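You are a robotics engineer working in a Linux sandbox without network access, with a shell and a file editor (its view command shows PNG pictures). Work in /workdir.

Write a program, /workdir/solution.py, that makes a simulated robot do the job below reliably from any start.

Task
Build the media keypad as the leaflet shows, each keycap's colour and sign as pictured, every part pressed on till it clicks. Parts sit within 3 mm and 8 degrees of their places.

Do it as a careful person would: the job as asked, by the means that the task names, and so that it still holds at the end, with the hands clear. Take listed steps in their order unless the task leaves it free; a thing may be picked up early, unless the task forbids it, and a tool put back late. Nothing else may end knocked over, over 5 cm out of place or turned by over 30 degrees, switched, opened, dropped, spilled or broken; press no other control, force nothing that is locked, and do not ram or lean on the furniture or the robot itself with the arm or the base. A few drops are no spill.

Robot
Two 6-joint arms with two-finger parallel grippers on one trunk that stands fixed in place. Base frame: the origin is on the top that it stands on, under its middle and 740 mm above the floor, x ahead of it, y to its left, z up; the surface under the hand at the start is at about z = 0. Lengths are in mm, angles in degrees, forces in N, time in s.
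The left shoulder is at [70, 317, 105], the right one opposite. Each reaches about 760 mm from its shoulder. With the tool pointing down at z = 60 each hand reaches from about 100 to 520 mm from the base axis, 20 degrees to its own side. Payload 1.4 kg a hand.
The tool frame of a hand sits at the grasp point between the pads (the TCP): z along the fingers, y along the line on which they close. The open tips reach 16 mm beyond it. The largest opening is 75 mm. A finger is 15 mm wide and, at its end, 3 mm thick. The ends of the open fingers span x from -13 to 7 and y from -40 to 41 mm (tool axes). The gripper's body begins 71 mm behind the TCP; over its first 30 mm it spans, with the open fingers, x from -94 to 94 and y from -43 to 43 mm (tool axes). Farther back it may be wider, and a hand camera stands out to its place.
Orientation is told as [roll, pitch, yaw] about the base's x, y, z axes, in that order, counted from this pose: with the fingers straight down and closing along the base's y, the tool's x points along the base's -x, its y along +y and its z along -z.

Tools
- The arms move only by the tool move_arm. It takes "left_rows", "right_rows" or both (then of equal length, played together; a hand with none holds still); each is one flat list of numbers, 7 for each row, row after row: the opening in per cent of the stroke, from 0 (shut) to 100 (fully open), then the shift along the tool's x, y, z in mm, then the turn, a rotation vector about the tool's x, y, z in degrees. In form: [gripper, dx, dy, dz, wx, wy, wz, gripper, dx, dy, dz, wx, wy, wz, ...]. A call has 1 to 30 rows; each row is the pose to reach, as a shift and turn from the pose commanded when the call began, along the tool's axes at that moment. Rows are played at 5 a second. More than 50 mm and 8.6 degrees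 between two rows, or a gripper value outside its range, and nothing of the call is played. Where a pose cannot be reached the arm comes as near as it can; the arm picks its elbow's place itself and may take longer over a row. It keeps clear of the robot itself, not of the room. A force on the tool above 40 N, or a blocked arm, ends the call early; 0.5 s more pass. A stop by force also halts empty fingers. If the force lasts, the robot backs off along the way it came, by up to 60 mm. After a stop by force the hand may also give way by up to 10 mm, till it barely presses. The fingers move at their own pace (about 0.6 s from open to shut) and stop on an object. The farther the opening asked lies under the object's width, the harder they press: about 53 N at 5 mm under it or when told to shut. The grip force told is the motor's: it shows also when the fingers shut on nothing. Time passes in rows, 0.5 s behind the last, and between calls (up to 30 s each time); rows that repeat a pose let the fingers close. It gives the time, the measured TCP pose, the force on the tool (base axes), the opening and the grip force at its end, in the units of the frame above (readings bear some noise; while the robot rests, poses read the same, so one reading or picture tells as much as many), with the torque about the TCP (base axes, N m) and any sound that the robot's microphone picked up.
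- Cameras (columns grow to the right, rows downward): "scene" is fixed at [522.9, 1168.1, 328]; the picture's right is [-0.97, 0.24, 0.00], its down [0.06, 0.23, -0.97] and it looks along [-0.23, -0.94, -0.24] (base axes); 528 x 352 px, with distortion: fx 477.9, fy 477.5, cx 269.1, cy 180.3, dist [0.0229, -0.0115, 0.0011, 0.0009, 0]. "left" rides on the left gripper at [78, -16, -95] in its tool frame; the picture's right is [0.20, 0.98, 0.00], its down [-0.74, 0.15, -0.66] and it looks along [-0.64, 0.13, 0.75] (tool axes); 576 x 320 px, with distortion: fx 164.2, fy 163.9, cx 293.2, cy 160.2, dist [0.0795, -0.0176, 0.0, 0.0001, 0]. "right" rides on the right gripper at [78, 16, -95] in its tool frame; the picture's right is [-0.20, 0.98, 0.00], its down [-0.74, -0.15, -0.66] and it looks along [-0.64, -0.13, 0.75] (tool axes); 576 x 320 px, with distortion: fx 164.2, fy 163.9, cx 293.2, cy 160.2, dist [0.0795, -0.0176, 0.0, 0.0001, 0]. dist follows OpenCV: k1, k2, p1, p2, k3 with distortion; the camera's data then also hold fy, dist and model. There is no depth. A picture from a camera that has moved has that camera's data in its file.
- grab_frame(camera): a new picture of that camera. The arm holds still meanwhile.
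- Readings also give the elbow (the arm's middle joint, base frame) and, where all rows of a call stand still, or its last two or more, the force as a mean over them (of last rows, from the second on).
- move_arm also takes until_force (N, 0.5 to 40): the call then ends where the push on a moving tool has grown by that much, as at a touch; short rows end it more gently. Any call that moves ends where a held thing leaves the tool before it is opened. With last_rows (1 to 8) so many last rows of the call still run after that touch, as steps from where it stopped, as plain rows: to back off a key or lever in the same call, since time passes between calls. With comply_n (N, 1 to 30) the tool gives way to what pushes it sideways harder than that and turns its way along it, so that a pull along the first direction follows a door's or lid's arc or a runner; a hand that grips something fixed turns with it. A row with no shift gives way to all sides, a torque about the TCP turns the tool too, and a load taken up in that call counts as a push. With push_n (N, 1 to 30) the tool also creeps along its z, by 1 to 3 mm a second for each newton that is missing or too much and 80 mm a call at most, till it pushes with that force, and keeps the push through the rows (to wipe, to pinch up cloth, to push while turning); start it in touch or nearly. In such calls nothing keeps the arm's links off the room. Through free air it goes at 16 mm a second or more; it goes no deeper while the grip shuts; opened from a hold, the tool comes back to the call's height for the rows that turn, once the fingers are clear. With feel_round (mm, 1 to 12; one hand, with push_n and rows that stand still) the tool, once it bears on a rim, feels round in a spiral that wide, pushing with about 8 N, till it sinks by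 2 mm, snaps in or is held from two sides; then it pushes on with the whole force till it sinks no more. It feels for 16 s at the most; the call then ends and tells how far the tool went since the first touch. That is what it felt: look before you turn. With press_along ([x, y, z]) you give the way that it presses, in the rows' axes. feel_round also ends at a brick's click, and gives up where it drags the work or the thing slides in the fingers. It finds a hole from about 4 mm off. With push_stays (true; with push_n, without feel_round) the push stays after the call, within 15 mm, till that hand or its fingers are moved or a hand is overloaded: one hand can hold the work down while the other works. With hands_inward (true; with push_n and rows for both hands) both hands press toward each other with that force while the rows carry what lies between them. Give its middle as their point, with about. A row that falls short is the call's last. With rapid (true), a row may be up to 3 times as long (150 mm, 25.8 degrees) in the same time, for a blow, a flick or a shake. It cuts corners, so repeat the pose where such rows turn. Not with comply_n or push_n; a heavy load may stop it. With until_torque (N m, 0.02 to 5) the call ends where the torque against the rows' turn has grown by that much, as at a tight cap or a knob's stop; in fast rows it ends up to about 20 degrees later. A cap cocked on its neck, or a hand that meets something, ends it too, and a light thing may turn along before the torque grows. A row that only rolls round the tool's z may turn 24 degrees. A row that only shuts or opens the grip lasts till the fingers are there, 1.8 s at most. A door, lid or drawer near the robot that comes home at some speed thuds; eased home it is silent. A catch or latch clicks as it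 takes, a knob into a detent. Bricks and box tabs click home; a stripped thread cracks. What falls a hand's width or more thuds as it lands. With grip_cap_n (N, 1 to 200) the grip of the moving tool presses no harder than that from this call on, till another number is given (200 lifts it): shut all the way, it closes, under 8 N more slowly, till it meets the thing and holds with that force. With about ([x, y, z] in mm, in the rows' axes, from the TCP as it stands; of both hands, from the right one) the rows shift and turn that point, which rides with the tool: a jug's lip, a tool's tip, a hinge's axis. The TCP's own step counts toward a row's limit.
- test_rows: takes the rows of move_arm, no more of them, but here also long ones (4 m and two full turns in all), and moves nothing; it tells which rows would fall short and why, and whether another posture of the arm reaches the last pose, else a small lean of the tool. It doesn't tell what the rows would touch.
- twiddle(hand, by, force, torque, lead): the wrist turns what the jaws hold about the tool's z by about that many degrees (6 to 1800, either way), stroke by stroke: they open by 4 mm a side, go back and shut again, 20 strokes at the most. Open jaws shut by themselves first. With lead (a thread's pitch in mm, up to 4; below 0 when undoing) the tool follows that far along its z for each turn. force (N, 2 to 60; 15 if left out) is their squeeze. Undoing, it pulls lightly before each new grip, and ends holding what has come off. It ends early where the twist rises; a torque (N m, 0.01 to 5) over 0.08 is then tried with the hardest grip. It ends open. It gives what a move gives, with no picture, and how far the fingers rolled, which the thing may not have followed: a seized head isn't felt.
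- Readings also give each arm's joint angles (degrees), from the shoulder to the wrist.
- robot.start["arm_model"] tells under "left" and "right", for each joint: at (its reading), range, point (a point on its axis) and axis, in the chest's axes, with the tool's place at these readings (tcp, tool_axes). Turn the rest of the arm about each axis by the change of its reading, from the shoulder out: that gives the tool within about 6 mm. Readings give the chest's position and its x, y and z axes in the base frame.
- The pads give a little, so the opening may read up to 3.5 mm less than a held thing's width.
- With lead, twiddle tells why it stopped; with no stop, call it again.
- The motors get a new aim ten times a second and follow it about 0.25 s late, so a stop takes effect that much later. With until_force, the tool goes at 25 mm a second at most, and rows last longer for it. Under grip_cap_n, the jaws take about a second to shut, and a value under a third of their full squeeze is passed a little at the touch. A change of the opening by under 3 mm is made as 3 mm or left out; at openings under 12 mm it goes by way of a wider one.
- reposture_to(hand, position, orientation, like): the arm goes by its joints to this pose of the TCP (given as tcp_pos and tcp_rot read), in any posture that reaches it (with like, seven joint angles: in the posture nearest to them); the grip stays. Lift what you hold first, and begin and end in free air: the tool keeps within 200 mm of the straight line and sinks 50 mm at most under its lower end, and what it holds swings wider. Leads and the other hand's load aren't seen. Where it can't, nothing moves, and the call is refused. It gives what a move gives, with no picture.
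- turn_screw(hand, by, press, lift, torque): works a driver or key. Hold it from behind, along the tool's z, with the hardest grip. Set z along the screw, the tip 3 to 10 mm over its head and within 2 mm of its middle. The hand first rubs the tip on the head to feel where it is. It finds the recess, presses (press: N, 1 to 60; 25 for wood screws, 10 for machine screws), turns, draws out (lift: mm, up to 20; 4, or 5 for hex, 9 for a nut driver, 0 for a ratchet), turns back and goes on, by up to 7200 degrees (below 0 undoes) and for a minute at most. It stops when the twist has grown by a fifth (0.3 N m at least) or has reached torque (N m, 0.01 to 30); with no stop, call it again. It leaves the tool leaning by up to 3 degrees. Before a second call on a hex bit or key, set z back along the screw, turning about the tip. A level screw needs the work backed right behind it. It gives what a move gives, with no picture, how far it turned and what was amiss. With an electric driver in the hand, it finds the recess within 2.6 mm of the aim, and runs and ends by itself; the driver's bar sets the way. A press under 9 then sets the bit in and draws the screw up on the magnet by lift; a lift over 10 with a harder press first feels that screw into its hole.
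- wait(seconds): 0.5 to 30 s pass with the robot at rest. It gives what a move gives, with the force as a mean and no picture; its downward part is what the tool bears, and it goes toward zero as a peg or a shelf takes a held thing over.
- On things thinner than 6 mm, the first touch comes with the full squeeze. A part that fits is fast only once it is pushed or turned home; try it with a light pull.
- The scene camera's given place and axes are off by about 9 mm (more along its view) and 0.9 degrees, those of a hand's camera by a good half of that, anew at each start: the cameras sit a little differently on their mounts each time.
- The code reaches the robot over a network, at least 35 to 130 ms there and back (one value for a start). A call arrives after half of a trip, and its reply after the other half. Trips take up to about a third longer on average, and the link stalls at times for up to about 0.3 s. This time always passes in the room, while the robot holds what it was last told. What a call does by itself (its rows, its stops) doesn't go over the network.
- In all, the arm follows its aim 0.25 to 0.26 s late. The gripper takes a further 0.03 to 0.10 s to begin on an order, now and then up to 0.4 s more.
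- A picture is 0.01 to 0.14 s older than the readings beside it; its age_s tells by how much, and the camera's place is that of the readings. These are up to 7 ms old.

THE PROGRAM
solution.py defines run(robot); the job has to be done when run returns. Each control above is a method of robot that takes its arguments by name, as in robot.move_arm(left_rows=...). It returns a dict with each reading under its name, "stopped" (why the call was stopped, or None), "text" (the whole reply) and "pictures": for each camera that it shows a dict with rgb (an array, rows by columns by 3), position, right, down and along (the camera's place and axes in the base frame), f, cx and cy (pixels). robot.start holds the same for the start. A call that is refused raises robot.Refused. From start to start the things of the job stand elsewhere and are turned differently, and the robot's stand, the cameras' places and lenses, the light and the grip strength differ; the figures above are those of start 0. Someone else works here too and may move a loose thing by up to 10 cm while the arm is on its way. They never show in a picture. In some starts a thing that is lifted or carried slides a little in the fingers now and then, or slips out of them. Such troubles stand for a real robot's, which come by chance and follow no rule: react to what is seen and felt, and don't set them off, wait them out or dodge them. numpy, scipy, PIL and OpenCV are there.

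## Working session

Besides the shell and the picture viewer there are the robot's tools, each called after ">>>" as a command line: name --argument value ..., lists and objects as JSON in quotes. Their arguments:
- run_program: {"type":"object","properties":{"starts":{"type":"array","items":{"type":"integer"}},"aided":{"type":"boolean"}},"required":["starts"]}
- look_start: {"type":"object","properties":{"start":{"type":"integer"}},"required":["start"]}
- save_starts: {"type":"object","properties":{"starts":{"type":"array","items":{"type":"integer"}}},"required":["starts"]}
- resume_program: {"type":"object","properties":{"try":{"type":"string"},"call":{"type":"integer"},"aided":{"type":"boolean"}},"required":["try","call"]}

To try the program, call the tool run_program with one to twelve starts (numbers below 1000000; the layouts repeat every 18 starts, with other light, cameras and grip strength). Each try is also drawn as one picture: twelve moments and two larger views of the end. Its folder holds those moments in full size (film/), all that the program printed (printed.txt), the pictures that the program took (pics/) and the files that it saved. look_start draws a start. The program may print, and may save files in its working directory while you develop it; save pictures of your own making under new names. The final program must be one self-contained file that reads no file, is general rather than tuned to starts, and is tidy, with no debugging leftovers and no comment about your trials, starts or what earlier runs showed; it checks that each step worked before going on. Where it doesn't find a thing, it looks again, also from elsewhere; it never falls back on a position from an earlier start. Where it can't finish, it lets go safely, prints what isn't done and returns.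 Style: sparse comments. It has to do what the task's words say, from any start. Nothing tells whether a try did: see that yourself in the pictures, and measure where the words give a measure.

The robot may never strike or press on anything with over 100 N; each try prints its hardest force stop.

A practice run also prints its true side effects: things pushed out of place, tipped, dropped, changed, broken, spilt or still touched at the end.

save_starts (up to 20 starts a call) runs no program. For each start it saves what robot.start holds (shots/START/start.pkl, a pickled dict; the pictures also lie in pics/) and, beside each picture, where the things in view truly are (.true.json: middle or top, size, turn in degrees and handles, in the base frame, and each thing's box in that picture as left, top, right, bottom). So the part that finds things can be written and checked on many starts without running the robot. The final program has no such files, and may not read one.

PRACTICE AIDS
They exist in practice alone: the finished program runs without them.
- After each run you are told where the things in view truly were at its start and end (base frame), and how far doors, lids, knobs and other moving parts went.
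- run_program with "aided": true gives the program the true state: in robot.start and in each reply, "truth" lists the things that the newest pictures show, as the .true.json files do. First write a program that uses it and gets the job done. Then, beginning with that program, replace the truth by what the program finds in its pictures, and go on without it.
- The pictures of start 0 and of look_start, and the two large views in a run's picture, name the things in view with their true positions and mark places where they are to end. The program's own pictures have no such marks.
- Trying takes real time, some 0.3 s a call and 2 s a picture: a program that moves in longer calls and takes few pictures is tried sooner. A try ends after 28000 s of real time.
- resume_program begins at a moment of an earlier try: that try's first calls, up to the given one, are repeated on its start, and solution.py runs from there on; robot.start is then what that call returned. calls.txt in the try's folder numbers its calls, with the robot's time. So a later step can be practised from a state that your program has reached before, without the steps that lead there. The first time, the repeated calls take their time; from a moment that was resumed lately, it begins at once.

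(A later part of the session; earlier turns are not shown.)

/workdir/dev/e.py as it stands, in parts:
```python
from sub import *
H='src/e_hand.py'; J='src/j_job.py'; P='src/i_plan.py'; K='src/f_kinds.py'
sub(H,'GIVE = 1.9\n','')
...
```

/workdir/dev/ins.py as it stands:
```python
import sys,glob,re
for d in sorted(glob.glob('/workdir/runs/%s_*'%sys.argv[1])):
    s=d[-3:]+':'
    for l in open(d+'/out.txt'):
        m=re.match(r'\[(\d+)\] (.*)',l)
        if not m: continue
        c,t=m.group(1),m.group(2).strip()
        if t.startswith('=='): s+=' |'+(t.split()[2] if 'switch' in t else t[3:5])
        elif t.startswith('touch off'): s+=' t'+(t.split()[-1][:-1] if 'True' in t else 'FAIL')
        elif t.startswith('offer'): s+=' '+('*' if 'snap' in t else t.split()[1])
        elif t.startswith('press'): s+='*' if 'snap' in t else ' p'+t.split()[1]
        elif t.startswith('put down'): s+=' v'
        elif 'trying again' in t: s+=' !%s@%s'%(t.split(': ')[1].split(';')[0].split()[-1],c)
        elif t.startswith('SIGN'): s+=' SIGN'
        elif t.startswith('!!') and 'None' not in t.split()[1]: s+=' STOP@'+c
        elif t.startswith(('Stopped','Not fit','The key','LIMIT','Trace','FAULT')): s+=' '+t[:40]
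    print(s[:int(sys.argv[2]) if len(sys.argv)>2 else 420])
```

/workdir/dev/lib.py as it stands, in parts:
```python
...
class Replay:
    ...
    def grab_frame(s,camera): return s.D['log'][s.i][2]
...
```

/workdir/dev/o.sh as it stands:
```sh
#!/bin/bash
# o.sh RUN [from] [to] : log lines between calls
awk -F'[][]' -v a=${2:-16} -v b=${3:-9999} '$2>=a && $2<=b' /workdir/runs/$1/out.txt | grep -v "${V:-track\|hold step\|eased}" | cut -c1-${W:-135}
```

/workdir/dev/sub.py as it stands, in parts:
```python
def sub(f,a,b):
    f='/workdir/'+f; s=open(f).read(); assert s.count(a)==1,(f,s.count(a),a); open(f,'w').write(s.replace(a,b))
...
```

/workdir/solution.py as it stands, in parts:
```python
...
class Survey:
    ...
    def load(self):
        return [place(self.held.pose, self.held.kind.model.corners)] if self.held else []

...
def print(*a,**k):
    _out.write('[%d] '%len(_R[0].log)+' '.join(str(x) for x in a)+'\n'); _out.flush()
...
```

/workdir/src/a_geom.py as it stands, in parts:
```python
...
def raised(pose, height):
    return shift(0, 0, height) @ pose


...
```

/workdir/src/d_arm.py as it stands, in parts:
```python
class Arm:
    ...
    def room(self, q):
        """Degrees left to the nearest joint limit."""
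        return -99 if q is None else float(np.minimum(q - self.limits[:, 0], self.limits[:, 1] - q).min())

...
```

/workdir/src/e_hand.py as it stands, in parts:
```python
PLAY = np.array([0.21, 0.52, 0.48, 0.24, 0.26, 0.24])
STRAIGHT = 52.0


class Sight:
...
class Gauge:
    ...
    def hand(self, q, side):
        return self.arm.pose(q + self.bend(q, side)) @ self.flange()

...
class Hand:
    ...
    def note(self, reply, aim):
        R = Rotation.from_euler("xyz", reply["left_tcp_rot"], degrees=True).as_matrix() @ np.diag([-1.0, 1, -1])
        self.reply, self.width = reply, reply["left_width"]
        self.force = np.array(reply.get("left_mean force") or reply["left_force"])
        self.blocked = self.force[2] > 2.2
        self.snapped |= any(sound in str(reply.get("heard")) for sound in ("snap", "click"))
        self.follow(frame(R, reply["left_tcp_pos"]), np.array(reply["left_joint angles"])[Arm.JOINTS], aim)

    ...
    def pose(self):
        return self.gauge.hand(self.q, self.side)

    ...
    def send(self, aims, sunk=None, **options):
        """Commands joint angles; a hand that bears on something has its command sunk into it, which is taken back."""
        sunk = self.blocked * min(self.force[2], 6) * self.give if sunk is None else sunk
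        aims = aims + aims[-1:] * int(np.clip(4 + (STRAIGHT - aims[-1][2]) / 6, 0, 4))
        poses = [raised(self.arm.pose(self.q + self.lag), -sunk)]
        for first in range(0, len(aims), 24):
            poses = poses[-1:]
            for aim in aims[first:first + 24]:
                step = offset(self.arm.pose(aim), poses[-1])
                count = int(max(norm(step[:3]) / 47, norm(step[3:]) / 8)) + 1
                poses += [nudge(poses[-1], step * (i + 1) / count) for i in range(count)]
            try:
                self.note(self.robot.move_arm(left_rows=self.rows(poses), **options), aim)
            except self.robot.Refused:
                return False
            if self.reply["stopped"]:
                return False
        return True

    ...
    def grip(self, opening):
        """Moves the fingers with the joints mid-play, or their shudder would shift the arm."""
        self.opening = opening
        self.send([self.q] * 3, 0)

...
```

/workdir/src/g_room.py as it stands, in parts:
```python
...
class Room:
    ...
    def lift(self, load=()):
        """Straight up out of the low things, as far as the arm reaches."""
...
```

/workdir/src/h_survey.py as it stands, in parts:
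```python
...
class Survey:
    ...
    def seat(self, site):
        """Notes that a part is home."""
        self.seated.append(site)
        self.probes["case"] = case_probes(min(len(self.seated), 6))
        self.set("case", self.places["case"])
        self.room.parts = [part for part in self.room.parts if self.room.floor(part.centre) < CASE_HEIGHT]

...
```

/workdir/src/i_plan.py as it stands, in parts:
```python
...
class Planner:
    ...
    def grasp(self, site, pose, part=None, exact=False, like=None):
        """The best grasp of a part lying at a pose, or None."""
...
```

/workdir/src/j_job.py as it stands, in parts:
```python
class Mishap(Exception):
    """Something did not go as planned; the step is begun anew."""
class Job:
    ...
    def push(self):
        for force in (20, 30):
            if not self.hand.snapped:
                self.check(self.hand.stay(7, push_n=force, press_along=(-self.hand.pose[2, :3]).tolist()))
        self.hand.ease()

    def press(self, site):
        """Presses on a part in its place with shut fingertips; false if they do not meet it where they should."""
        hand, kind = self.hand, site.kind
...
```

View /workdir/dev/v.png

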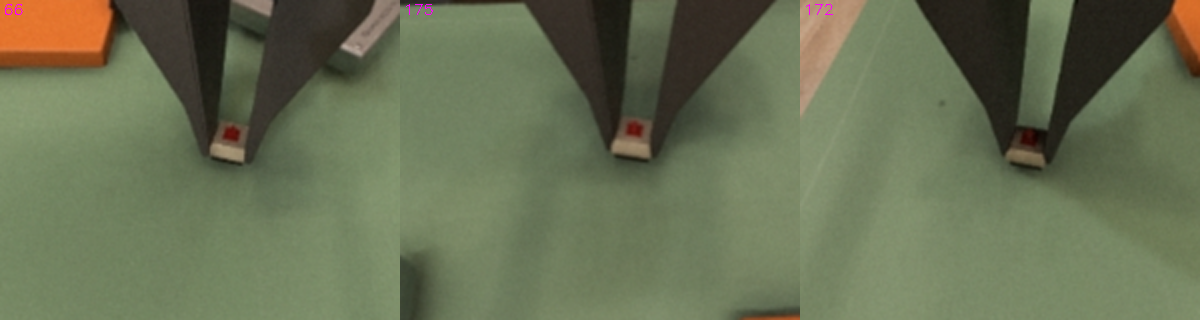

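```bash
cd /workdir/dev; cat > mkx.py <<'E'
import sys,view as V
run,a,b,cap=sys.argv[1],int(sys.argv[2]),int(sys.argv[3]),float(sys.argv[4])
D=V.load(run); calls=[kw for n,kw,o in D['log'][a:b] if n=='move_arm']
open('/workdir/solution.py','w').write('''CALLS=%r
def run(robot):
    for kw in CALLS:
        if %r<200: kw['grip_cap_n']=%r
        r=robot.move_arm(**kw); print(r['time'],r['stopped'],r.get('heard'),r['left_tcp_pos'],r['left_width'],r['left_grip_force'])
        if r['stopped']: break
    r=robot.wait(seconds=3); print(r['time'],r.get('heard'))
    for c in ('scene','left'):
        r=robot.grab_frame(camera=c); print([(t['centre'],t['tilt']) for t in r.get('truth',[]) if 'key switch' in t['name']])
'''%(calls,cap,cap))
E
python mkx.py 038_start251 66 68 200; wc ../solution.py
```

```text
   9  229 4103 ../solution.py
```

>>> resume_program --try "runs/038_start251" --call 66 --aided true

```text
start 251: the program ran to its end; ended at 182 s after 5 calls; force stops 0; side effects: none; picture: runs/039_start251/film.png
truly, at the start (base frame, mm): keypad case middle [367.0, 319.0, 14.0], turned -87.0 degrees; key switch middle [621.0, 452.0, 8.0], turned -111.0 degrees; key switch middle [673.0, 498.0, 8.0], turned 43.0 degrees; key switch middle [617.0, 497.0, 8.0], turned -39.0 degrees; key switch middle [544.0, 611.0, 8.0], turned 108.0 degrees; key switch middle [467.0, 531.0, 8.0], turned 169.0 degrees; key switch middle [533.0, 422.0, 9.0], turned 132.0 degrees; blue keycap middle [175.0, 209.0, 9.0], turned -133.0 degrees; green keycap middle [243.0, 211.0, 9.0], turned -133.0 degrees; purple keycap middle [143.0, 174.0, 9.0], turned -133.0 degrees; yellow keycap middle [178.0, 141.0, 9.0], turned -133.0 degrees; red keycap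 middle [208.0, 244.0, 9.0], turned -133.0 degrees; white keycap middle [211.0, 176.0, 9.0], turned -133.0 degrees; display module middle [449.0, 421.0, 9.0], turned -125.0 degrees; copper knob middle [126.0, 121.0, 12.0], turned -133.0 degrees; keycap tray middle [177.0, 175.0, 5.0], turned -133.0 degrees
truly, at the end (base frame, mm): keypad case middle [367.0, 319.0, 14.0], turned -87.0 degrees; key switch middle [621.0, 452.0, 8.0], turned -111.0 degrees; key switch middle [673.0, 498.0, 8.0], turned 43.0 degrees; key switch middle [617.0, 497.0, 8.0], turned -39.0 degrees; key switch middle [544.0, 611.0, 8.0], turned 108.0 degrees; key switch middle [242.0, 438.0, 8.0], turned 172.0 degrees; key switch middle [533.0, 422.0, 9.0], turned 132.0 degrees; blue keycap middle [175.0, 209.0, 9.0], turned -133.0 degrees; green keycap middle [243.0, 211.0, 9.0], turned -133.0 degrees; purple keycap middle [143.0, 174.0, 9.0], turned -133.0 degrees; yellow keycap middle [178.0, 141.0, 9.0], turned -133.0 degrees; red keycap middle [208.0, 244.0, 9.0], turned -133.0 degrees; white keycap middle [211.0, 176.0, 9.0], turned -133.0 degrees; display module middle [449.0, 421.0, 9.0], turned -125.0 degrees; copper knob middle [126.0, 121.0, 12.0], turned -133.0 degrees; switch holder middle [530.0, 502.0, 6.0], turned -135.0 degrees
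175.2 None None [335.8, 465.6, 72.8] 14.4 55.1
177.8 stopped in row 11 (left hand): the held thing left the tool; the commanded pose is now the measured one None [322.8, 415.1, 77.1] 0.0 38.3
181.4 None
[([621.0, 452.0, 8.0], 0), ([673.0, 498.0, 8.0], 0), ([617.0, 497.0, 8.0], 0), ([544.0, 611.0, 8.0], 0), ([242.0, 438.0, 8.0], 90), ([533.0, 422.0, 9.0], 11)]
[([621.0, 452.0, 8.0], 0), ([673.0, 498.0, 8.0], 0), ([617.0, 497.0, 8.0], 0), ([544.0, 611.0, 8.0], 0), ([242.0, 438.0, 8.0], 90), ([533.0, 422.0, 9.0], 11)]
```

```bash
cd /workdir/dev; python mkx.py 038_start251 66 68 10
```

```text
(no output)
```

>>> resume_program --try "runs/038_start251" --call 66 --aided true

```text
start 251: the program ran to its end; ended at 185 s after 5 calls; force stops 0; side effects: kp switch4 is still touched; picture: runs/040_start251/film.png
truly, at the start (base frame, mm): keypad case middle [367.0, 319.0, 14.0], turned -87.0 degrees; key switch middle [621.0, 452.0, 8.0], turned -111.0 degrees; key switch middle [673.0, 498.0, 8.0], turned 43.0 degrees; key switch middle [617.0, 497.0, 8.0], turned -39.0 degrees; key switch middle [544.0, 611.0, 8.0], turned 108.0 degrees; key switch middle [467.0, 531.0, 8.0], turned 169.0 degrees; key switch middle [533.0, 422.0, 9.0], turned 132.0 degrees; blue keycap middle [175.0, 209.0, 9.0], turned -133.0 degrees; green keycap middle [243.0, 211.0, 9.0], turned -133.0 degrees; purple keycap middle [143.0, 174.0, 9.0], turned -133.0 degrees; yellow keycap middle [178.0, 141.0, 9.0], turned -133.0 degrees; red keycap middle [208.0, 244.0, 9.0], turned -133.0 degrees; white keycap middle [211.0, 176.0, 9.0], turned -133.0 degrees; display module middle [449.0, 421.0, 9.0], turned -125.0 degrees; copper knob middle [126.0, 121.0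, 12.0], turned -133.0 degrees; keycap tray middle [177.0, 175.0, 5.0], turned -133.0 degrees
truly, at the end (base frame, mm): keypad case middle [367.0, 319.0, 14.0], turned -87.0 degrees; key switch middle [621.0, 452.0, 8.0], turned -111.0 degrees; key switch middle [673.0, 498.0, 8.0], turned 43.0 degrees; key switch middle [617.0, 497.0, 8.0], turned -39.0 degrees; key switch middle [544.0, 611.0, 8.0], turned 108.0 degrees; key switch middle [379.0, 366.0, 62.0], turned -86.0 degrees; key switch middle [533.0, 422.0, 9.0], turned 132.0 degrees; blue keycap middle [175.0, 209.0, 9.0], turned -133.0 degrees; green keycap middle [243.0, 211.0, 9.0], turned -133.0 degrees; purple keycap middle [143.0, 174.0, 9.0], turned -133.0 degrees; yellow keycap middle [178.0, 141.0, 9.0], turned -133.0 degrees; red keycap middle [208.0, 244.0, 9.0], turned -133.0 degrees; white keycap middle [211.0, 176.0, 9.0], turned -133.0 degrees; display module middle [449.0, 421.0, 9.0], turned -125.0 degrees; copper knob middle [126.0, 121.0, 12.0], turned -133.0 degrees; switch holder middle [530.0, 502.0, 6.0], turned -135.0 degrees
175.2 None None [335.5, 465.4, 72.6] 14.8 14.4
180.7 None None [379.3, 360.1, 76.7] 14.8 14.1
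184.3 None
[([621.0, 452.0, 8.0], 0), ([673.0, 498.0, 8.0], 0), ([617.0, 497.0, 8.0], 0), ([544.0, 611.0, 8.0], 0), ([379.0, 366.0, 62.0], 1), ([533.0, 422.0, 9.0], 11)]
[([621.0, 452.0, 8.0], 0), ([673.0, 498.0, 8.0], 0), ([617.0, 497.0, 8.0], 0), ([544.0, 611.0, 8.0], 0), ([379.0, 366.0, 62.0], 1), ([533.0, 422.0, 9.0], 11)]
```

```bash
cd /workdir/dev; python mkx.py 038_start251 66 68 25
```

```text
(no output)
```

>>> resume_program --try "runs/038_start251" --call 66

```text
start 251: the program ran to its end; ended at 185 s after 5 calls; force stops 0; side effects: kp switch4 is still touched; picture: runs/041_start251/film.png
truly, at the start (base frame, mm): keypad case middle [367.0, 319.0, 14.0], turned -87.0 degrees; key switch middle [621.0, 452.0, 8.0], turned -111.0 degrees; key switch middle [673.0, 498.0, 8.0], turned 43.0 degrees; key switch middle [617.0, 497.0, 8.0], turned -39.0 degrees; key switch middle [544.0, 611.0, 8.0], turned 108.0 degrees; key switch middle [467.0, 531.0, 8.0], turned 169.0 degrees; key switch middle [533.0, 422.0, 9.0], turned 132.0 degrees; blue keycap middle [175.0, 209.0, 9.0], turned -133.0 degrees; green keycap middle [243.0, 211.0, 9.0], turned -133.0 degrees; purple keycap middle [143.0, 174.0, 9.0], turned -133.0 degrees; yellow keycap middle [178.0, 141.0, 9.0], turned -133.0 degrees; red keycap middle [208.0, 244.0, 9.0], turned -133.0 degrees; white keycap middle [211.0, 176.0, 9.0], turned -133.0 degrees; display module middle [449.0, 421.0, 9.0], turned -125.0 degrees; copper knob middle [126.0, 121.0, 12.0], turned -133.0 degrees; keycap tray middle [177.0, 175.0, 5.0], turned -133.0 degrees
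truly, at the end (base frame, mm): keypad case middle [367.0, 319.0, 14.0], turned -87.0 degrees; key switch middle [621.0, 452.0, 8.0], turned -111.0 degrees; key switch middle [673.0, 498.0, 8.0], turned 43.0 degrees; key switch middle [617.0, 497.0, 8.0], turned -39.0 degrees; key switch middle [544.0, 611.0, 8.0], turned 108.0 degrees; key switch middle [379.0, 366.0, 62.0], turned -86.0 degrees; key switch middle [533.0, 422.0, 9.0], turned 132.0 degrees; blue keycap middle [175.0, 209.0, 9.0], turned -133.0 degrees; green keycap middle [243.0, 211.0, 9.0], turned -133.0 degrees; purple keycap middle [143.0, 174.0, 9.0], turned -133.0 degrees; yellow keycap middle [178.0, 141.0, 9.0], turned -133.0 degrees; red keycap middle [208.0, 244.0, 9.0], turned -133.0 degrees; white keycap middle [211.0, 176.0, 9.0], turned -133.0 degrees; display module middle [449.0, 421.0, 9.0], turned -125.0 degrees; copper knob middle [126.0, 121.0, 12.0], turned -133.0 degrees; switch holder middle [530.0, 502.0, 6.0], turned -135.0 degrees
175.2 None None [335.5, 465.4, 72.6] 14.5 29.4
180.7 None None [379.3, 360.1, 76.7] 14.5 29.1
184.3 None
[]
[]
```

```bash
cd /workdir; W=150 dev/o.sh 038_start256 168 200; echo; W=150 dev/o.sh 038_start256 478 515; echo;  W=150 dev/o.sh 038_start257 712 750
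```

```text
[168]    !! None snap F [1.9 -1.2 13.0] w 0.0
[168]      push 20 tip [-0.9 1.5 -1.3] F13
[170]   press True snap
[171] == switch 4 t 444 cpu 207
[174]   examine [576.0 600.4 14.0] y48 t0 m0.54 fl(12.0, True) lean0 moved 1.8 
[174]   grasp c18.1 p40 sk0 o25 cov1 drop 0.5 r589
[178]   feel 1.5 F4
[180]   grip err [-1.0 -0.4 -0.8] dz 1.3
[182] switch 4: the fingers shut on nothing; trying again
[187]   examine [651.7 520.6 8.6] y31 t0 m0.70 fl(0, False) lean0 moved 2.5 
[187]   grasp c8.9 p45 sk0 o25 cov28 drop 1.9 r625
[191]   feel 2.6 F9
[194]   grip err [0.9 0.4 0.0] dz -0.7
[197]   put down at [350 435] tilt hand 45 part 0

[479]   offer 1.2 snap
[481] == yellow keycap t 1598 cpu 422
[486]   examine [235.6 171.5 8.8] y-128 t0 m0.85 fl(4.0, False) lean0 moved 0.7 
[487]   grasp c0.6 p0 sk0 o27 cov20 drop 1.1 r217
[491]   feel -0.4 F5
[492]   grip err [0.8 -0.9 -0.5] dz 0.5
[494] yellow keycap: the fingers shut on nothing; trying again
[500]   examine [203.6 173.2 8.7] y-127 t0 m0.82 fl(4.0, False) lean0 moved 32.1 
[505]   examine [202.7 173.8 8.9] y-128 t0 m0.81 fl(4.0, False) lean0 moved 1.1 
[506]   grasp c1.5 p-14 sk0 o27 cov19 drop 0.5 r190
[509]   feel -1.3 F5
[510]   grip err [-0.6 -1.2 -0.5] dz 0.3

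[717]   examine [103.1 95.7 12.1] y-1 t0 m0.89 fl(4.0, False) lean0 moved 3.0 
[718]   grasp c0.4 p0 sk0 o31 cov135 drop 3.9 r208
[723]   feel 4.3 F13
[723] knob: a finger met something; trying again
[728]   examine None 
[731]   examine [104.9 96.1 12.0] y-4 t0 m0.93 fl(4.0, False) lean0 moved 1.9 
[734]   grasp c0.1 p0 sk0 o31 cov135 drop 3.8 r208
[738]   feel 3.4 F9
[740]   grip err [0.2 -1.5 -0.4] dz 0.4
[748]   feel 2.9 F6
[749]   touch off True [-2.0 0.3 2.8]
```

```bash
cd /workdir/dev; python - <<'E'
from sub import *
sub('src/e_hand.py','STRAIGHT = 52.0\n','STRAIGHT = 52.0\nCARRYING_GRIP = 25  # The full squeeze can shoot a tapered part out of the fingertips.\n')
sub('src/e_hand.py','''        self.snapped |= any(sound in str(reply.get("heard")) for sound in ("snap", "click"))
''','''        heard = str(reply.get("heard"))
        self.snapped = (self.snapped or "snap" in heard or "click" in heard) and "pop" not in heard
''')
sub('src/e_hand.py','''        poses = [raised(self.arm.pose(self.q + self.lag), -sunk)]
''','''        poses = [raised(self.arm.pose(self.q + self.lag), -sunk)]
        options["grip_cap_n"] = 200 if "push_n" in options else CARRYING_GRIP
''')
sub('src/e_hand.py','self.send([self.q] * 3, 0)','self.send([self.q] * (3 if opening else 5), 0)')
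sub('src/j_job.py','''                    if not self.hand.snapped:
                        print(f"{site.name}: pressed home, but no click was heard")
                    self.survey.seat(site)
                    self.room.lift()
                    return
''','''                    clicked = self.hand.snapped
                    self.room.lift()
                    if not clicked:
                        print(f"{site.name}: pressed home, but no click was heard")
                    elif not self.hand.snapped:
                        raise Mishap("it came loose again")
                    self.survey.seat(site)
                    return
''')
E
cd ..; dev/mk.sh f1; grep -n "def lift" -B1 -A3 src/g_room.py
```

```text
140-
141:    def lift(self, load=()):
142-        """Straight up out of the low things, as far as the arm reaches."""
143-        hand = self.hand
144-        for share in (1, 0.7, 0.4):
```

>>> run_program --starts '[269,270,271,273,276,277,282,284]'

```text
start 269: the program ran to its end; ended at 1195 s after 489 calls; force stops 0; side effects: none; picture: runs/042_start269/film.png
truly, at the start (base frame, mm): keypad case middle [367.0, 319.0, 14.0], turned -87.0 degrees; key switch middle [621.0, 452.0, 8.0], turned -111.0 degrees; key switch middle [673.0, 498.0, 8.0], turned 43.0 degrees; key switch middle [617.0, 497.0, 8.0], turned -39.0 degrees; key switch middle [544.0, 611.0, 8.0], turned 108.0 degrees; key switch middle [467.0, 531.0, 8.0], turned 169.0 degrees; key switch middle [533.0, 422.0, 9.0], turned 132.0 degrees; blue keycap middle [175.0, 209.0, 9.0], turned -133.0 degrees; green keycap middle [243.0, 211.0, 9.0], turned -133.0 degrees; purple keycap middle [143.0, 174.0, 9.0], turned -133.0 degrees; yellow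 keycap middle [178.0, 141.0, 9.0], turned -133.0 degrees; red keycap middle [208.0, 244.0, 9.0], turned -133.0 degrees; white keycap middle [211.0, 176.0, 9.0], turned -133.0 degrees; display module middle [449.0, 421.0, 9.0], turned -125.0 degrees; copper knob middle [126.0, 121.0, 12.0], turned -133.0 degrees; keycap tray middle [177.0, 175.0, 5.0], turned -133.0 degrees
truly, at the end (base frame, mm): keypad case middle [367.0, 319.0, 14.0], turned -87.0 degrees; key switch middle [346.0, 360.0, 19.0], turned 3.0 degrees; key switch middle [717.0, 547.0, 8.0], turned 42.0 degrees; key switch middle [347.0, 341.0, 19.0], turned -177.0 degrees; key switch middle [386.0, 324.0, 19.0], turned -87.0 degrees; key switch middle [384.0, 362.0, 19.0], turned -87.0 degrees; key switch middle [385.0, 343.0, 19.0], turned -177.0 degrees; blue keycap middle [175.0, 209.0, 9.0], turned -133.0 degrees; green keycap middle [243.0, 211.0, 9.0], turned -133.0 degrees; purple keycap middle [143.0, 174.0, 9.0], turned -133.0 degrees; yellow keycap middle [178.0, 141.0, 9.0], turned -133.0 degrees; red keycap middle [208.0, 244.0, 9.0], turned -133.0 degrees; white keycap middle [211.0, 176.0, 9.0], turned -133.0 degrees; display module middle [449.0, 422.0, 9.0], turned -123.0 degrees; copper knob middle [126.0, 121.0, 12.0], turned -133.0 degrees; switch holder middle [531.0, 503.0, 6.0], turned -136.0 degrees

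start 270: the program ran to its end; ended at 1253 s after 725 calls; force stops 0; side effects: none; picture: runs/042_start270/film.png
truly, at the start (base frame, mm): keypad case middle [353.0, 346.0, 14.0], turned -33.0 degrees; key switch middle [571.0, 353.0, 8.0], turned 78.0 degrees; key switch middle [542.0, 387.0, 8.0], turned 105.0 degrees; key switch middle [605.0, 435.0, 8.0], turned -139.0 degrees; key switch middle [525.0, 589.0, 8.0], turned 51.0 degrees; key switch middle [492.0, 561.0, 8.0], turned 102.0 degrees; key switch middle [478.0, 353.0, 8.0], turned -20.0 degrees; blue keycap middle [154.0, 168.0, 9.0], turned -128.0 degrees; green keycap middle [221.0, 176.0, 9.0], turned -128.0 degrees; purple keycap middle [124.0, 130.0, 9.0], turned -128.0 degrees; yellow keycap middle [162.0, 100.0, 9.0], turned -128.0 degrees; red keycap middle [183.0, 206.0, 9.0], turned -128.0 degrees; white keycap middle [192.0, 138.0, 9.0], turned -128.0 degrees; display module middle [374.0, 455.0, 10.0], turned 66.0 degrees; copper knob middle [112.0, 76.0, 12.0], turned -128.0 degrees; switch holder middle [495.0, 467.0, 6.0], turned -135.0 degrees
truly, at the end (base frame, mm): keypad case middle [352.0, 346.0, 14.0], turned -34.0 degrees; key switch middle [307.0, 353.0, 19.0], turned 56.0 degrees; key switch middle [344.0, 374.0, 19.0], turned -34.0 degrees; key switch middle [338.0, 332.0, 19.0], turned 146.0 degrees; key switch middle [323.0, 343.0, 19.0], turned 56.0 degrees; key switch middle [360.0, 364.0, 19.0], turned -124.0 degrees; key switch middle [328.0, 385.0, 19.0], turned -34.0 degrees; blue keycap middle [328.0, 385.0, 28.0], turned -35.0 degrees; green keycap middle [344.0, 374.0, 28.0], turned -33.0 degrees; purple keycap middle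 [360.0, 364.0, 28.0], turned -35.0 degrees; yellow keycap middle [307.0, 353.0, 28.0], turned -34.0 degrees; red keycap middle [323.0, 343.0, 28.0], turned -34.0 degrees; white keycap middle [338.0, 332.0, 28.0], turned -35.0 degrees; display module middle [395.0, 341.0, 19.0], turned -34.0 degrees; copper knob middle [373.0, 308.0, 25.0], turned -117.0 degrees; switch holder middle [495.0, 467.0, 6.0], turned -135.0 degrees

start 271: the program ran to its end; ended at 1260 s after 686 calls; force stops 0; side effects: none; picture: runs/042_start271/film.png
truly, at the start (base frame, mm): keypad case middle [388.0, 297.0, 14.0], turned 105.0 degrees; key switch middle [597.0, 411.0, 8.0], turned 98.0 degrees; key switch middle [552.0, 433.0, 8.0], turned -30.0 degrees; key switch middle [582.0, 460.0, 8.0], turned 105.0 degrees; key switch middle [558.0, 572.0, 14.0], turned -144.0 degrees; key switch middle [501.0, 374.0, 8.0], turned -177.0 degrees; key switch middle [480.0, 515.0, 14.0], turned -144.0 degrees; blue keycap middle [192.0, 200.0, 9.0], turned -119.0 degrees; green keycap middle [257.0, 219.0, 9.0], turned -119.0 degrees; purple keycap middle [169.0, 158.0, 9.0], turned -119.0 degrees; yellow keycap middle [211.0, 135.0, 9.0], turned -119.0 degrees; red keycap middle [215.0, 242.0, 9.0], turned -119.0 degrees; white keycap middle [234.0, 177.0, 9.0], turned -119.0 degrees; display module middle [406.0, 448.0, 10.0], turned 93.0 degrees; copper knob middle [166.0, 102.0, 12.0], turned -119.0 degrees; switch holder middle [512.0, 509.0, 6.0], turned -144.0 degrees
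truly, at the end (base frame, mm): keypad case middle [390.0, 296.0, 14.0], turned 104.0 degrees; key switch middle [419.0, 260.0, 19.0], turned 104.0 degrees; key switch middle [373.0, 287.0, 19.0], turned -75.0 degrees; key switch middle [414.0, 278.0, 19.0], turned 15.0 degrees; key switch middle [409.0, 297.0, 19.0], turned 104.0 degrees; blue keycap middle [382.0, 250.0, 28.0], turned 104.0 degrees; green keycap middle [377.0, 269.0, 28.0], turned 104.0 degrees; purple keycap middle [373.0, 287.0, 28.0], turned 104.0 degrees; yellow keycap middle [419.0, 260.0, 28.0], turned 104.0 degrees; red keycap middle [414.0, 278.0, 28.0], turned 104.0 degrees; white keycap middle [409.0, 297.0, 28.0], turned 106.0 degrees; display module middle [361.0, 327.0, 19.0], turned 104.0 degrees; copper knob middle [400.0, 338.0, 25.0], turned -96.0 degrees; switch holder middle [521.0, 514.0, 6.0], turned -144.0 degrees; keypad leaflet middle [527.0, 92.0, 133.0], turned -121.0 degrees; keycap tray middle [201.0, 168.0, 5.0], turned -119.0 degrees

start 273: the program ran to its end; ended at 1177 s after 697 calls; force stops 0; side effects: none; picture: runs/042_start273/film.png
truly, at the start (base frame, mm): keypad case middle [367.0, 286.0, 14.0], turned 161.0 degrees; key switch middle [589.0, 421.0, 8.0], turned 160.0 degrees; key switch middle [645.0, 431.0, 8.0], turned 26.0 degrees; key switch middle [604.0, 486.0, 8.0], turned 38.0 degrees; key switch middle [411.0, 482.0, 8.0], turned 132.0 degrees; key switch middle [458.0, 525.0, 8.0], turned 112.0 degrees; key switch middle [462.0, 468.0, 14.0], turned -135.0 degrees; blue keycap middle [126.0, 191.0, 9.0], turned -130.0 degrees; green keycap middle [193.0, 198.0, 9.0], turned -130.0 degrees; purple keycap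 middle [95.0, 154.0, 9.0], turned -130.0 degrees; yellow keycap middle [132.0, 124.0, 9.0], turned -130.0 degrees; red keycap middle [156.0, 228.0, 9.0], turned -130.0 degrees; white keycap middle [163.0, 161.0, 9.0], turned -130.0 degrees; display module middle [533.0, 529.0, 14.0], turned 32.0 degrees; switch holder middle [495.0, 467.0, 6.0], turned -135.0 degrees; keycap tray middle [129.0, 157.0, 5.0], turned -130.0 degrees
truly, at the end (base frame, mm): keypad case middle [366.0, 284.0, 14.0], turned 162.0 degrees; key switch middle [376.0, 301.0, 19.0], turned -18.0 degrees; key switch middle [364.0, 265.0, 19.0], turned -18.0 degrees; blue keycap middle [400.0, 253.0, 28.0], turned 161.0 degrees; green keycap middle [382.0, 259.0, 28.0], turned 162.0 degrees; purple keycap middle [364.0, 265.0, 28.0], turned 161.0 degrees; yellow keycap middle [412.0, 289.0, 28.0], turned 162.0 degrees; red keycap middle [394.0, 295.0, 28.0], turned 161.0 degrees; white keycap middle [376.0, 301.0, 28.0], turned 163.0 degrees; display module middle [324.0, 277.0, 20.0], turned 162.0 degrees; copper knob middle [336.0, 315.0, 25.0], turned -126.0 degrees; keypad leaflet middle [488.0, 116.0, 133.0], turned -136.0 degrees; switch holder middle [506.0, 475.0, 6.0], turned -135.0 degrees; keycap tray middle [127.0, 159.0, 5.0], turned -129.0 degrees

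start 276: the program ran to its end; ended at 1156 s after 663 calls; force stops 0; side effects: none; picture: runs/042_start276/film.png
truly, at the start (base frame, mm): keypad case middle [329.0, 291.0, 14.0], turned 2.0 degrees; key switch middle [567.0, 394.0, 8.0], turned 135.0 degrees; key switch middle [612.0, 485.0, 8.0], turned -89.0 degrees; key switch middle [557.0, 431.0, 8.0], turned -12.0 degrees; key switch middle [394.0, 401.0, 8.0], turned -92.0 degrees; key switch middle [445.0, 515.0, 8.0], turned -132.0 degrees; key switch middle [462.0, 468.0, 14.0], turned -135.0 degrees; blue keycap middle [153.0, 188.0, 9.0], turned -145.0 degrees; green keycap middle [220.0, 176.0, 9.0], turned -145.0 degrees; purple keycap middle [114.0, 160.0, 9.0], turned -145.0 degrees; yellow keycap middle [141.0, 121.0, 9.0], turned -145.0 degrees; red keycap middle [192.0, 216.0, 9.0], turned -145.0 degrees; white keycap middle [181.0, 149.0, 9.0], turned -145.0 degrees; display module middle [510.0, 589.0, 10.0], turned 55.0 degrees; copper knob middle [87.0, 112.0, 12.0], turned -145.0 degrees; keypad leaflet middle [458.0, 34.0, 133.0], turned -142.0 degrees
truly, at the end (base frame, mm): keypad case middle [329.0, 291.0, 14.0], turned 2.0 degrees; key switch middle [286.0, 308.0, 19.0], turned 1.0 degrees; key switch middle [324.0, 310.0, 19.0], turned 92.0 degrees; key switch middle [305.0, 309.0, 19.0], turned -88.0 degrees; blue keycap middle [286.0, 308.0, 28.0], turned 2.0 degrees; green keycap middle [305.0, 309.0, 28.0], turned 2.0 degrees; purple keycap middle [324.0, 310.0, 28.0], turned 2.0 degrees; yellow keycap middle [288.0, 270.0, 28.0], turned 2.0 degrees; red keycap middle [307.0, 271.0, 28.0], turned 2.0 degrees; white keycap middle [326.0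, 272.0, 28.0], turned 2.0 degrees; display module middle [367.0, 312.0, 20.0], turned 3.0 degrees; copper knob middle [368.0, 272.0, 25.0], turned -106.0 degrees; keypad leaflet middle [458.0, 34.0, 133.0], turned -142.0 degrees; switch holder middle [495.0, 467.0, 6.0], turned -135.0 degrees; keycap tray middle [147.0, 156.0, 5.0], turned -145.0 degrees; yellow polishing cloth middle [766.0, 380.0, 18.0], its own corners [[804.0, 313.0, 1.0], [874.0, 362.0, 7.0], [690.0, 423.0, 1.0], [671.0, 297.0, 1.0]], 29% lying open

start 277: the program ran to its end; ended at 1657 s after 960 calls; force stops 0; side effects: none; picture: runs/042_start277/film.png
truly, at the start (base frame, mm): keypad case middle [315.0, 311.0, 14.0], turned 165.0 degrees; key switch middle [569.0, 380.0, 8.0], turned 13.0 degrees; key switch middle [524.0, 406.0, 8.0], turned -82.0 degrees; key switch middle [589.0, 439.0, 8.0], turned 79.0 degrees; key switch middle [530.0, 536.0, 14.0], turned -135.0 degrees; key switch middle [558.0, 572.0, 8.0], turned 30.0 degrees; key switch middle [516.0, 594.0, 8.0], turned 93.0 degrees; blue keycap middle [175.0, 174.0, 9.0], turned -147.0 degrees; green keycap middle [241.0, 159.0, 9.0], turned -147.0 degrees; purple keycap middle [135.0, 147.0, 9.0], turned -147.0 degrees; yellow keycap middle [161.0, 107.0, 9.0], turned -147.0 degrees; red keycap middle [215.0, 200.0, 9.0], turned -147.0 degrees; white keycap middle [201.0, 133.0, 9.0], turned -147.0 degrees; display module middle [381.0, 437.0, 10.0], turned 178.0 degrees; copper knob middle [106.0, 100.0, 12.0], turned -147.0 degrees; switch holder middle [495.0, 467.0, 6.0], turned -135.0 degrees
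truly, at the end (base frame, mm): keypad case middle [314.0, 312.0, 14.0], turned 165.0 degrees; key switch middle [359.0, 320.0, 19.0], turned -104.0 degrees; key switch middle [313.0, 293.0, 19.0], turned 166.0 degrees; key switch middle [341.0, 325.0, 19.0], turned -14.0 degrees; key switch middle [322.0, 330.0, 19.0], turned -14.0 degrees; blue keycap middle [350.0, 283.0, 28.0], turned 165.0 degrees; green keycap middle [331.0, 288.0, 28.0], turned 165.0 degrees; purple keycap middle [313.0, 293.0, 28.0], turned 166.0 degrees; yellow keycap middle [359.0, 320.0, 28.0], turned 166.0 degrees; red keycap middle [341.0, 325.0, 28.0], turned 165.0 degrees; white keycap middle [322.0, 330.0, 28.0], turned 162.0 degrees; display module middle [272.0, 302.0, 20.0], turned 164.0 degrees; copper knob middle [282.0, 341.0, 25.0], turned -128.0 degrees; keycap tray middle [168.0, 140.0, 5.0], turned -147.0 degrees; switch holder middle [497.0, 468.0, 6.0], turned -136.0 degrees; keypad leaflet middle [468.0, 88.0, 133.0], turned -148.0 degrees

start 282: the program ran to its end; ended at 1371 s after 720 calls; force stops 0; side effects: none; picture: runs/042_start282/film.png
truly, at the start (base frame, mm): keypad case middle [390.0, 297.0, 14.0], turned -43.0 degrees; key switch middle [606.0, 482.0, 8.0], turned 6.0 degrees; key switch middle [568.0, 407.0, 8.0], turned -165.0 degrees; key switch middle [513.0, 398.0, 8.0], turned 64.0 degrees; key switch middle [402.0, 468.0, 8.0], turned -146.0 degrees; key switch middle [375.0, 443.0, 8.0], turned -155.0 degrees; key switch middle [516.0, 579.0, 8.0], turned 154.0 degrees; blue keycap middle [156.0, 198.0, 9.0], turned -133.0 degrees; green keycap middle [224.0, 201.0, 9.0], turned -133.0 degrees; purple keycap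 middle [124.0, 163.0, 9.0], turned -133.0 degrees; yellow keycap middle [159.0, 130.0, 9.0], turned -133.0 degrees; red keycap middle [189.0, 233.0, 9.0], turned -133.0 degrees; white keycap middle [192.0, 165.0, 9.0], turned -133.0 degrees; display module middle [449.0, 500.0, 11.0], turned -11.0 degrees; copper knob middle [108.0, 110.0, 12.0], turned -133.0 degrees; keypad leaflet middle [455.0, 65.0, 133.0], turned -127.0 degrees
truly, at the end (base frame, mm): keypad case middle [391.0, 299.0, 14.0], turned -46.0 degrees; key switch middle [362.0, 302.0, 19.0], turned -46.0 degrees; key switch middle [348.0, 316.0, 19.0], turned 134.0 degrees; key switch middle [402.0, 315.0, 19.0], turned 44.0 degrees; key switch middle [389.0, 329.0, 19.0], turned 45.0 degrees; key switch middle [375.0, 342.0, 19.0], turned 44.0 degrees; key switch middle [375.0, 289.0, 19.0], turned 134.0 degrees; blue keycap middle [375.0, 342.0, 28.0], turned -45.0 degrees; green keycap middle [389.0, 329.0, 28.0], turned -45.0 degrees; purple keycap middle [402.0, 315.0, 28.0], turned -46.0 degrees; yellow keycap middle [348.0, 316.0, 28.0], turned -46.0 degrees; red keycap middle [362.0, 302.0, 28.0], turned -46.0 degrees; white keycap middle [375.0, 289.0, 28.0], turned -45.0 degrees; display module middle [432.0, 286.0, 19.0], turned -47.0 degrees; copper knob middle [404.0, 258.0, 25.0], turned -161.0 degrees; keypad leaflet middle [459.0, 63.0, 133.0], turned -128.0 degrees

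start 284: the program ran to its end; ended at 1279 s after 742 calls; force stops 0; side effects: none; picture: runs/042_start284/film.png
truly, at the start (base frame, mm): keypad case middle [341.0, 358.0, 14.0], turned -37.0 degrees; key switch middle [644.0, 429.0, 8.0], turned 112.0 degrees; key switch middle [605.0, 461.0, 8.0], turned 2.0 degrees; key switch middle [532.0, 470.0, 14.0], turned -135.0 degrees; key switch middle [461.0, 518.0, 8.0], turned 39.0 degrees; key switch middle [498.0, 561.0, 8.0], turned -95.0 degrees; key switch middle [511.0, 388.0, 8.0], turned 44.0 degrees; blue keycap middle [172.0, 225.0, 9.0], turned -132.0 degrees; green keycap middle [240.0, 228.0, 9.0], turned -132.0 degrees; purple keycap middle [140.0, 189.0, 9.0], turned -132.0 degrees; yellow keycap middle [176.0, 157.0, 9.0], turned -132.0 degrees; red keycap middle [205.0, 260.0, 9.0], turned -132.0 degrees; white keycap middle [208.0, 192.0, 9.0], turned -132.0 degrees; display module middle [568.0, 634.0, 6.0], turned 131.0 degrees; copper knob middle [124.0, 136.0, 12.0], turned -132.0 degrees; keycap tray middle [174.0, 191.0, 5.0], turned -132.0 degrees
truly, at the end (base frame, mm): keypad case middle [341.0, 359.0, 14.0], turned -38.0 degrees; key switch middle [326.0, 347.0, 19.0], turned 52.0 degrees; key switch middle [311.0, 358.0, 19.0], turned -38.0 degrees; key switch middle [350.0, 377.0, 19.0], turned 52.0 degrees; key switch middle [320.0, 400.0, 19.0], turned -128.0 degrees; key switch middle [296.0, 370.0, 19.0], turned 142.0 degrees; key switch middle [335.0, 388.0, 19.0], turned 52.0 degrees; blue keycap middle [320.0, 400.0, 28.0], turned -38.0 degrees; green keycap middle [335.0, 388.0, 28.0], turned -38.0 degrees; purple keycap middle [350.0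, 377.0, 28.0], turned -38.0 degrees; yellow keycap middle [296.0, 370.0, 28.0], turned -37.0 degrees; red keycap middle [311.0, 358.0, 28.0], turned -37.0 degrees; white keycap middle [326.0, 347.0, 28.0], turned -39.0 degrees; display module middle [384.0, 352.0, 20.0], turned -38.0 degrees; copper knob middle [359.0, 320.0, 25.0], turned -126.0 degrees; keycap tray middle [171.0, 195.0, 5.0], turned -133.0 degrees
```

```bash
cd /workdir
python dev/ins.py 042 900; awk '/== switch 6/,0' runs/042_start269/out.txt | cut -c1-170 | head -50; grep -n "examine\|== sw" runs/042_start269/out.txt | head -40 | cut -c1-140
```

```text
269: |1 v t0.6 0.6* |2 v t-0.4 1.1* |3 v t0.3 0.5* |4 v STOP@249 !there@249 v !way@253 v t0.3 1.0* |5 v t0.4 0.6* |6 !it@368 !it@376 !it@384 !it@392 !it@400 !it@408 !it@416 !it@424 !it@432 !it@440 !it@448 !it@456 !it@464 !it@472 !it@480 !it@488 Stopped: the switch 6 could not be fitte Not fitted: switch 6, blue keycap, green
270: |1 !was@29 t-0.6 0.9* |2 v t-0.8 0.9* |3 v STOP@168 !out@168 v v t-1.1 1.6* |4 v t-0.3 5.7 1.0* |5 v t-1.2 0.7* |6 v t-0.7 1.0* |bl t0.2 * |gr t-0.6 * |pu t-0.5 * |ye t-0.2 * |re t-0.5 * |wh t-0.1 * |di v t0.5 * |kn t-1.3 * The keypad is built.
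271: |1 t0.1 0.5* |2 t-0.2 1.2* |3 t0.4 1.1* |4 v t-1.3 1.0* |5 v t-0.5 1.4* |6 !nothing@293 v t-1.3 1.9* |bl t1.0 * |gr t-0.1 * |pu t0.4 * |ye t0.0 * |re t-0.1 * |wh t0.3 8.2 t-0.8 * |di v t0.8 6.7 * |kn t2.1 * The keypad is built.
273: |1 t-1.4 0.8* |2 t-2.8 1.0* |3 t-2.0 0.9* |4 v t-0.7 0.9* |5 v t-0.9 0.6* |6 v t-0.9 0.9* |bl v t-1.7 * |gr t-1.1 * |pu v t-0.7 * |ye t-0.8 * |re v t-0.9 * |wh t-0.5 * |di v t0.3 * |kn t1.9 * The keypad is built.
276: |1 t-0.3 0.8* |2 t-0.4 0.3* |3 t-0.0 0.7* |4 v t0.3 0.9* |5 v t-0.2 1.1* |6 v t-0.0 0.7* |bl v t0.4 * |gr t2.1 * |pu t0.2 * |ye t2.9 * |re t0.3 * |wh t0.2 * |di v t-0.4 * |kn t-1.6 * The keypad is built.
277: |1 t-2.8 1.5* |2 t-2.7 2.9* |3 v t-2.4 1.3* |4 v t-2.4 0.8* |5 !something@248 v t-3.1 1.9* |6 v t-2.1 0.9* |bl t-0.8 * |gr t-1.3 * |pu t-2.0 * |ye t-0.8 * |re t-0.9 * |wh t-0.7 3.1 2.0 1.9 2.2 1.9 2.1 1.8 2.3 v t-1.3 2.5 2.7 2.3 2.6 2.5 2.5 2.4 2.7 v t-2.6 * |di v t1.9 * |kn t0.6 * The keypad is built.
282: |1 t-1.3 3.0* |2 t-1.2 1.2* |3 t-0.8 2.7* |4 v t-1.5 1.1* |5 !nothing@203 v t-1.6 1.2* |6 v t-0.0 1.2* |bl t-0.7 * |gr t-0.2 * |pu t-0.7 * |ye !was@462 t-0.2 * |re t0.0 * |wh !was@565 t-0.1 * |di t0.7 6.2 6.5 6.5 * |kn t-1.6 * The keypad is built.
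284: |1 t-1.0 1.1* |2 t-2.6 0.9* |3 t-0.6 1.2* |4 v t-0.9 0.3* |5 v t-1.2 1.1* |6 v t-1.0 0.7* |bl v t-0.0 * |gr t0.3 * |pu v t-0.1 * |ye t-0.9 * |re t0.2 * |wh v t-0.2 * |di v t-0.3 * |kn t-1.2 * The keypad is built.
[354] == switch 6 t 732 cpu 204
[359]   examine [714.6 547.0 8.1] y41 t0 m0.54 fl(0, False) lean0 moved 65.6 
[363]   examine [714.7 546.1 8.2] y46 t0 m0.53 fl(0, False) lean0 moved 0.9 
[366]   examine [714.4 544.7 8.1] y46 t0 m0.64 fl(0, False) lean0 moved 1.4 
[368] found holder [529 501 -134]
[368] switch 6: no way to grasp it; trying again
[371]   examine [713.4 545.4 8.1] y45 t0 m0.48 fl(0, False) lean0 moved 1.2 
[374]   examine [714.4 545.0 8.2] y44 t0 m0.66 fl(0, False) lean0 moved 1.1 
[376] found holder [529 501 -134]
[376] switch 6: no way to grasp it; trying again
[379]   examine [712.4 545.0 8.0] y47 t0 m0.47 fl(0, False) lean0 moved 2.1 
[382]   examine [714.6 544.6 8.1] y42 t0 m0.63 fl(0, False) lean0 moved 2.3 
[384] found holder [529 500 -134]
[384] switch 6: no way to grasp it; trying again
[387]   examine [712.7 545.1 8.0] y48 t0 m0.47 fl(0, False) lean0 moved 2.1 
[390]   examine [714.6 545.0 8.2] y43 t0 m0.64 fl(0, False) lean0 moved 2.0 
[392] found holder [526 497 -134]
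[392] switch 6: no way to grasp it; trying again
[395]   examine [712.9 544.5 8.0] y48 t0 m0.51 fl(0, False) lean0 moved 1.8 
[398]   examine [714.6 544.8 8.2] y46 t0 m0.65 fl(0, False) lean0 moved 1.7 
[400] found holder [529 500 -135]
[400] switch 6: no way to grasp it; trying again
[403]   examine [711.9 545.2 8.1] y49 t0 m0.46 fl(0, False) lean0 moved 2.7 
[406]   examine [714.1 544.8 8.2] y44 t0 m0.64 fl(0, False) lean0 moved 2.3 
[408] found holder [529 500 -134]
[408] switch 6: no way to grasp it; trying again
[411]   examine [713.1 544.8 8.1] y47 t0 m0.49 fl(0, False) lean0 moved 1.0 
[414]   examine [714.5 545.0 8.1] y44 t0 m0.64 fl(0, False) lean0 moved 1.4 
[416] found holder [529 500 -134]
[416] switch 6: no way to grasp it; trying again
[419]   examine [712.7 544.9 8.0] y46 t0 m0.46 fl(0, False) lean0 moved 1.8 
[422]   examine [714.8 544.9 8.2] y43 t0 m0.65 fl(0, False) lean0 moved 2.1 
[424] found holder [528 499 -134]
[424] switch 6: no way to grasp it; trying again
[427]   examine [712.6 544.5 8.1] y47 t0 m0.49 fl(0, False) lean0 moved 2.2 
[430]   examine [714.5 544.5 8.2] y41 t0 m0.63 fl(0, False) lean0 moved 1.9 
[432] found holder [529 500 -134]
[432] switch 6: no way to grasp it; trying again
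[435]   examine [712.8 544.9 7.9] y49 t0 m0.51 fl(0, False) lean0 moved 1.8 
[438]   examine [714.1 544.5 8.2] y44 t0 m0.62 fl(0, False) lean0 moved 1.4 
[440] found holder [529 500 -135]
[440] switch 6: no way to grasp it; trying again
[443]   examine [713.3 544.9 8.0] y45 t0 m0.48 fl(0, False) lean0 moved 0.9 
[446]   examine [714.2 544.8 8.1] y44 t0 m0.63 fl(0, False) lean0 moved 0.9 
[448] found holder [528 499 -134]
[448] switch 6: no way to grasp it; trying again
[451]   examine [712.3 545.0 8.0] y48 t0 m0.45 fl(0, False) lean0 moved 1.9 
[454]   examine [714.2 544.5 8.1] y42 t0 m0.65 fl(0, False) lean0 moved 2.0 
[456] found holder [529 500 -135]
[456] switch 6: no way to grasp it; trying again
12:[16] == switch 1 t 55 cpu 67
14:[20]   examine [466.6 531.4 8.4] y-9 t0 m0.68 fl(0, False) lean0 moved 2.4 
20:[42]   examine [336.4 458.8 8.2] y29 t0 m0.74 fl(0, False) lean0 moved 1.4 
44:[81] == switch 2 t 191 cpu 89
46:[87]   examine [535.6 418.8 8.0] y40 t0 m0.65 fl(0, False) lean0 moved 0.8 
48:[93]   examine [532.0 420.6 8.3] y43 t0 m0.63 fl(0, False) lean0 moved 4.0 
55:[119]   examine [335.4 460.1 8.1] y30 t0 m0.80 fl(0, False) lean0 moved 1.9 
78:[155] == switch 3 t 341 cpu 115
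80:[159]   examine [545.2 609.7 8.4] y15 t0 m0.67 fl(0, False) lean0 moved 3.3 
87:[183]   examine [330.9 490.5 8.2] y38 t0 m0.72 fl(0, False) lean0 moved 11.2 
88:[187]   examine [330.8 490.6 8.1] y38 t0 m0.72 fl(0, False) lean0 moved 0.2 
112:[226] == switch 4 t 471 cpu 144
113:[232]   examine [620.0 449.4 8.3] y-20 t0 m0.73 fl(0, False) lean0 moved 3.0 
126:[264]   examine [311.2 508.5 8.2] y69 t0 m0.72 fl(0, False) lean0 moved 6.6 
149:[296] == switch 5 t 608 cpu 173
151:[301]   examine [617.5 493.9 8.2] y53 t0 m0.66 fl(0, False) lean0 moved 2.6 
158:[323]   examine [307.4 503.3 8.1] y71 t0 m0.73 fl(0, False) lean0 moved 3.2 
182:[354] == switch 6 t 732 cpu 204
183:[359]   examine [714.6 547.0 8.1] y41 t0 m0.54 fl(0, False) lean0 moved 65.6 
184:[363]   examine [714.7 546.1 8.2] y46 t0 m0.53 fl(0, False) lean0 moved 0.9 
185:[366]   examine [714.4 544.7 8.1] y46 t0 m0.64 fl(0, False) lean0 moved 1.4 
188:[371]   examine [713.4 545.4 8.1] y45 t0 m0.48 fl(0, False) lean0 moved 1.2 
189:[374]   examine [714.4 545.0 8.2] y44 t0 m0.66 fl(0, False) lean0 moved 1.1 
192:[379]   examine [712.4 545.0 8.0] y47 t0 m0.47 fl(0, False) lean0 moved 2.1 
193:[382]   examine [714.6 544.6 8.1] y42 t0 m0.63 fl(0, False) lean0 moved 2.3 
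196:[387]   examine [712.7 545.1 8.0] y48 t0 m0.47 fl(0, False) lean0 moved 2.1 
197:[390]   examine [714.6 545.0 8.2] y43 t0 m0.64 fl(0, False) lean0 moved 2.0 
200:[395]   examine [712.9 544.5 8.0] y48 t0 m0.51 fl(0, False) lean0 moved 1.8 
201:[398]   examine [714.6 544.8 8.2] y46 t0 m0.65 fl(0, False) lean0 moved 1.7 
204:[403]   examine [711.9 545.2 8.1] y49 t0 m0.46 fl(0, False) lean0 moved 2.7 
205:[406]   examine [714.1 544.8 8.2] y44 t0 m0.64 fl(0, False) lean0 moved 2.3 
208:[411]   examine [713.1 544.8 8.1] y47 t0 m0.49 fl(0, False) lean0 moved 1.0 
209:[414]   examine [714.5 545.0 8.1] y44 t0 m0.64 fl(0, False) lean0 moved 1.4 
212:[419]   examine [712.7 544.9 8.0] y46 t0 m0.46 fl(0, False) lean0 moved 1.8 
213:[422]   examine [714.8 544.9 8.2] y43 t0 m0.65 fl(0, False) lean0 moved 2.1 
216:[427]   examine [712.6 544.5 8.1] y47 t0 m0.49 fl(0, False) lean0 moved 2.2 
217:[430]   examine [714.5 544.5 8.2] y41 t0 m0.63 fl(0, False) lean0 moved 1.9 
220:[435]   examine [712.8 544.9 7.9] y49 t0 m0.51 fl(0, False) lean0 moved 1.8 
221:[438]   examine [714.1 544.5 8.2] y44 t0 m0.62 fl(0, False) lean0 moved 1.4 
224:[443]   examine [713.3 544.9 8.0] y45 t0 m0.48 fl(0, False) lean0 moved 0.9 
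```

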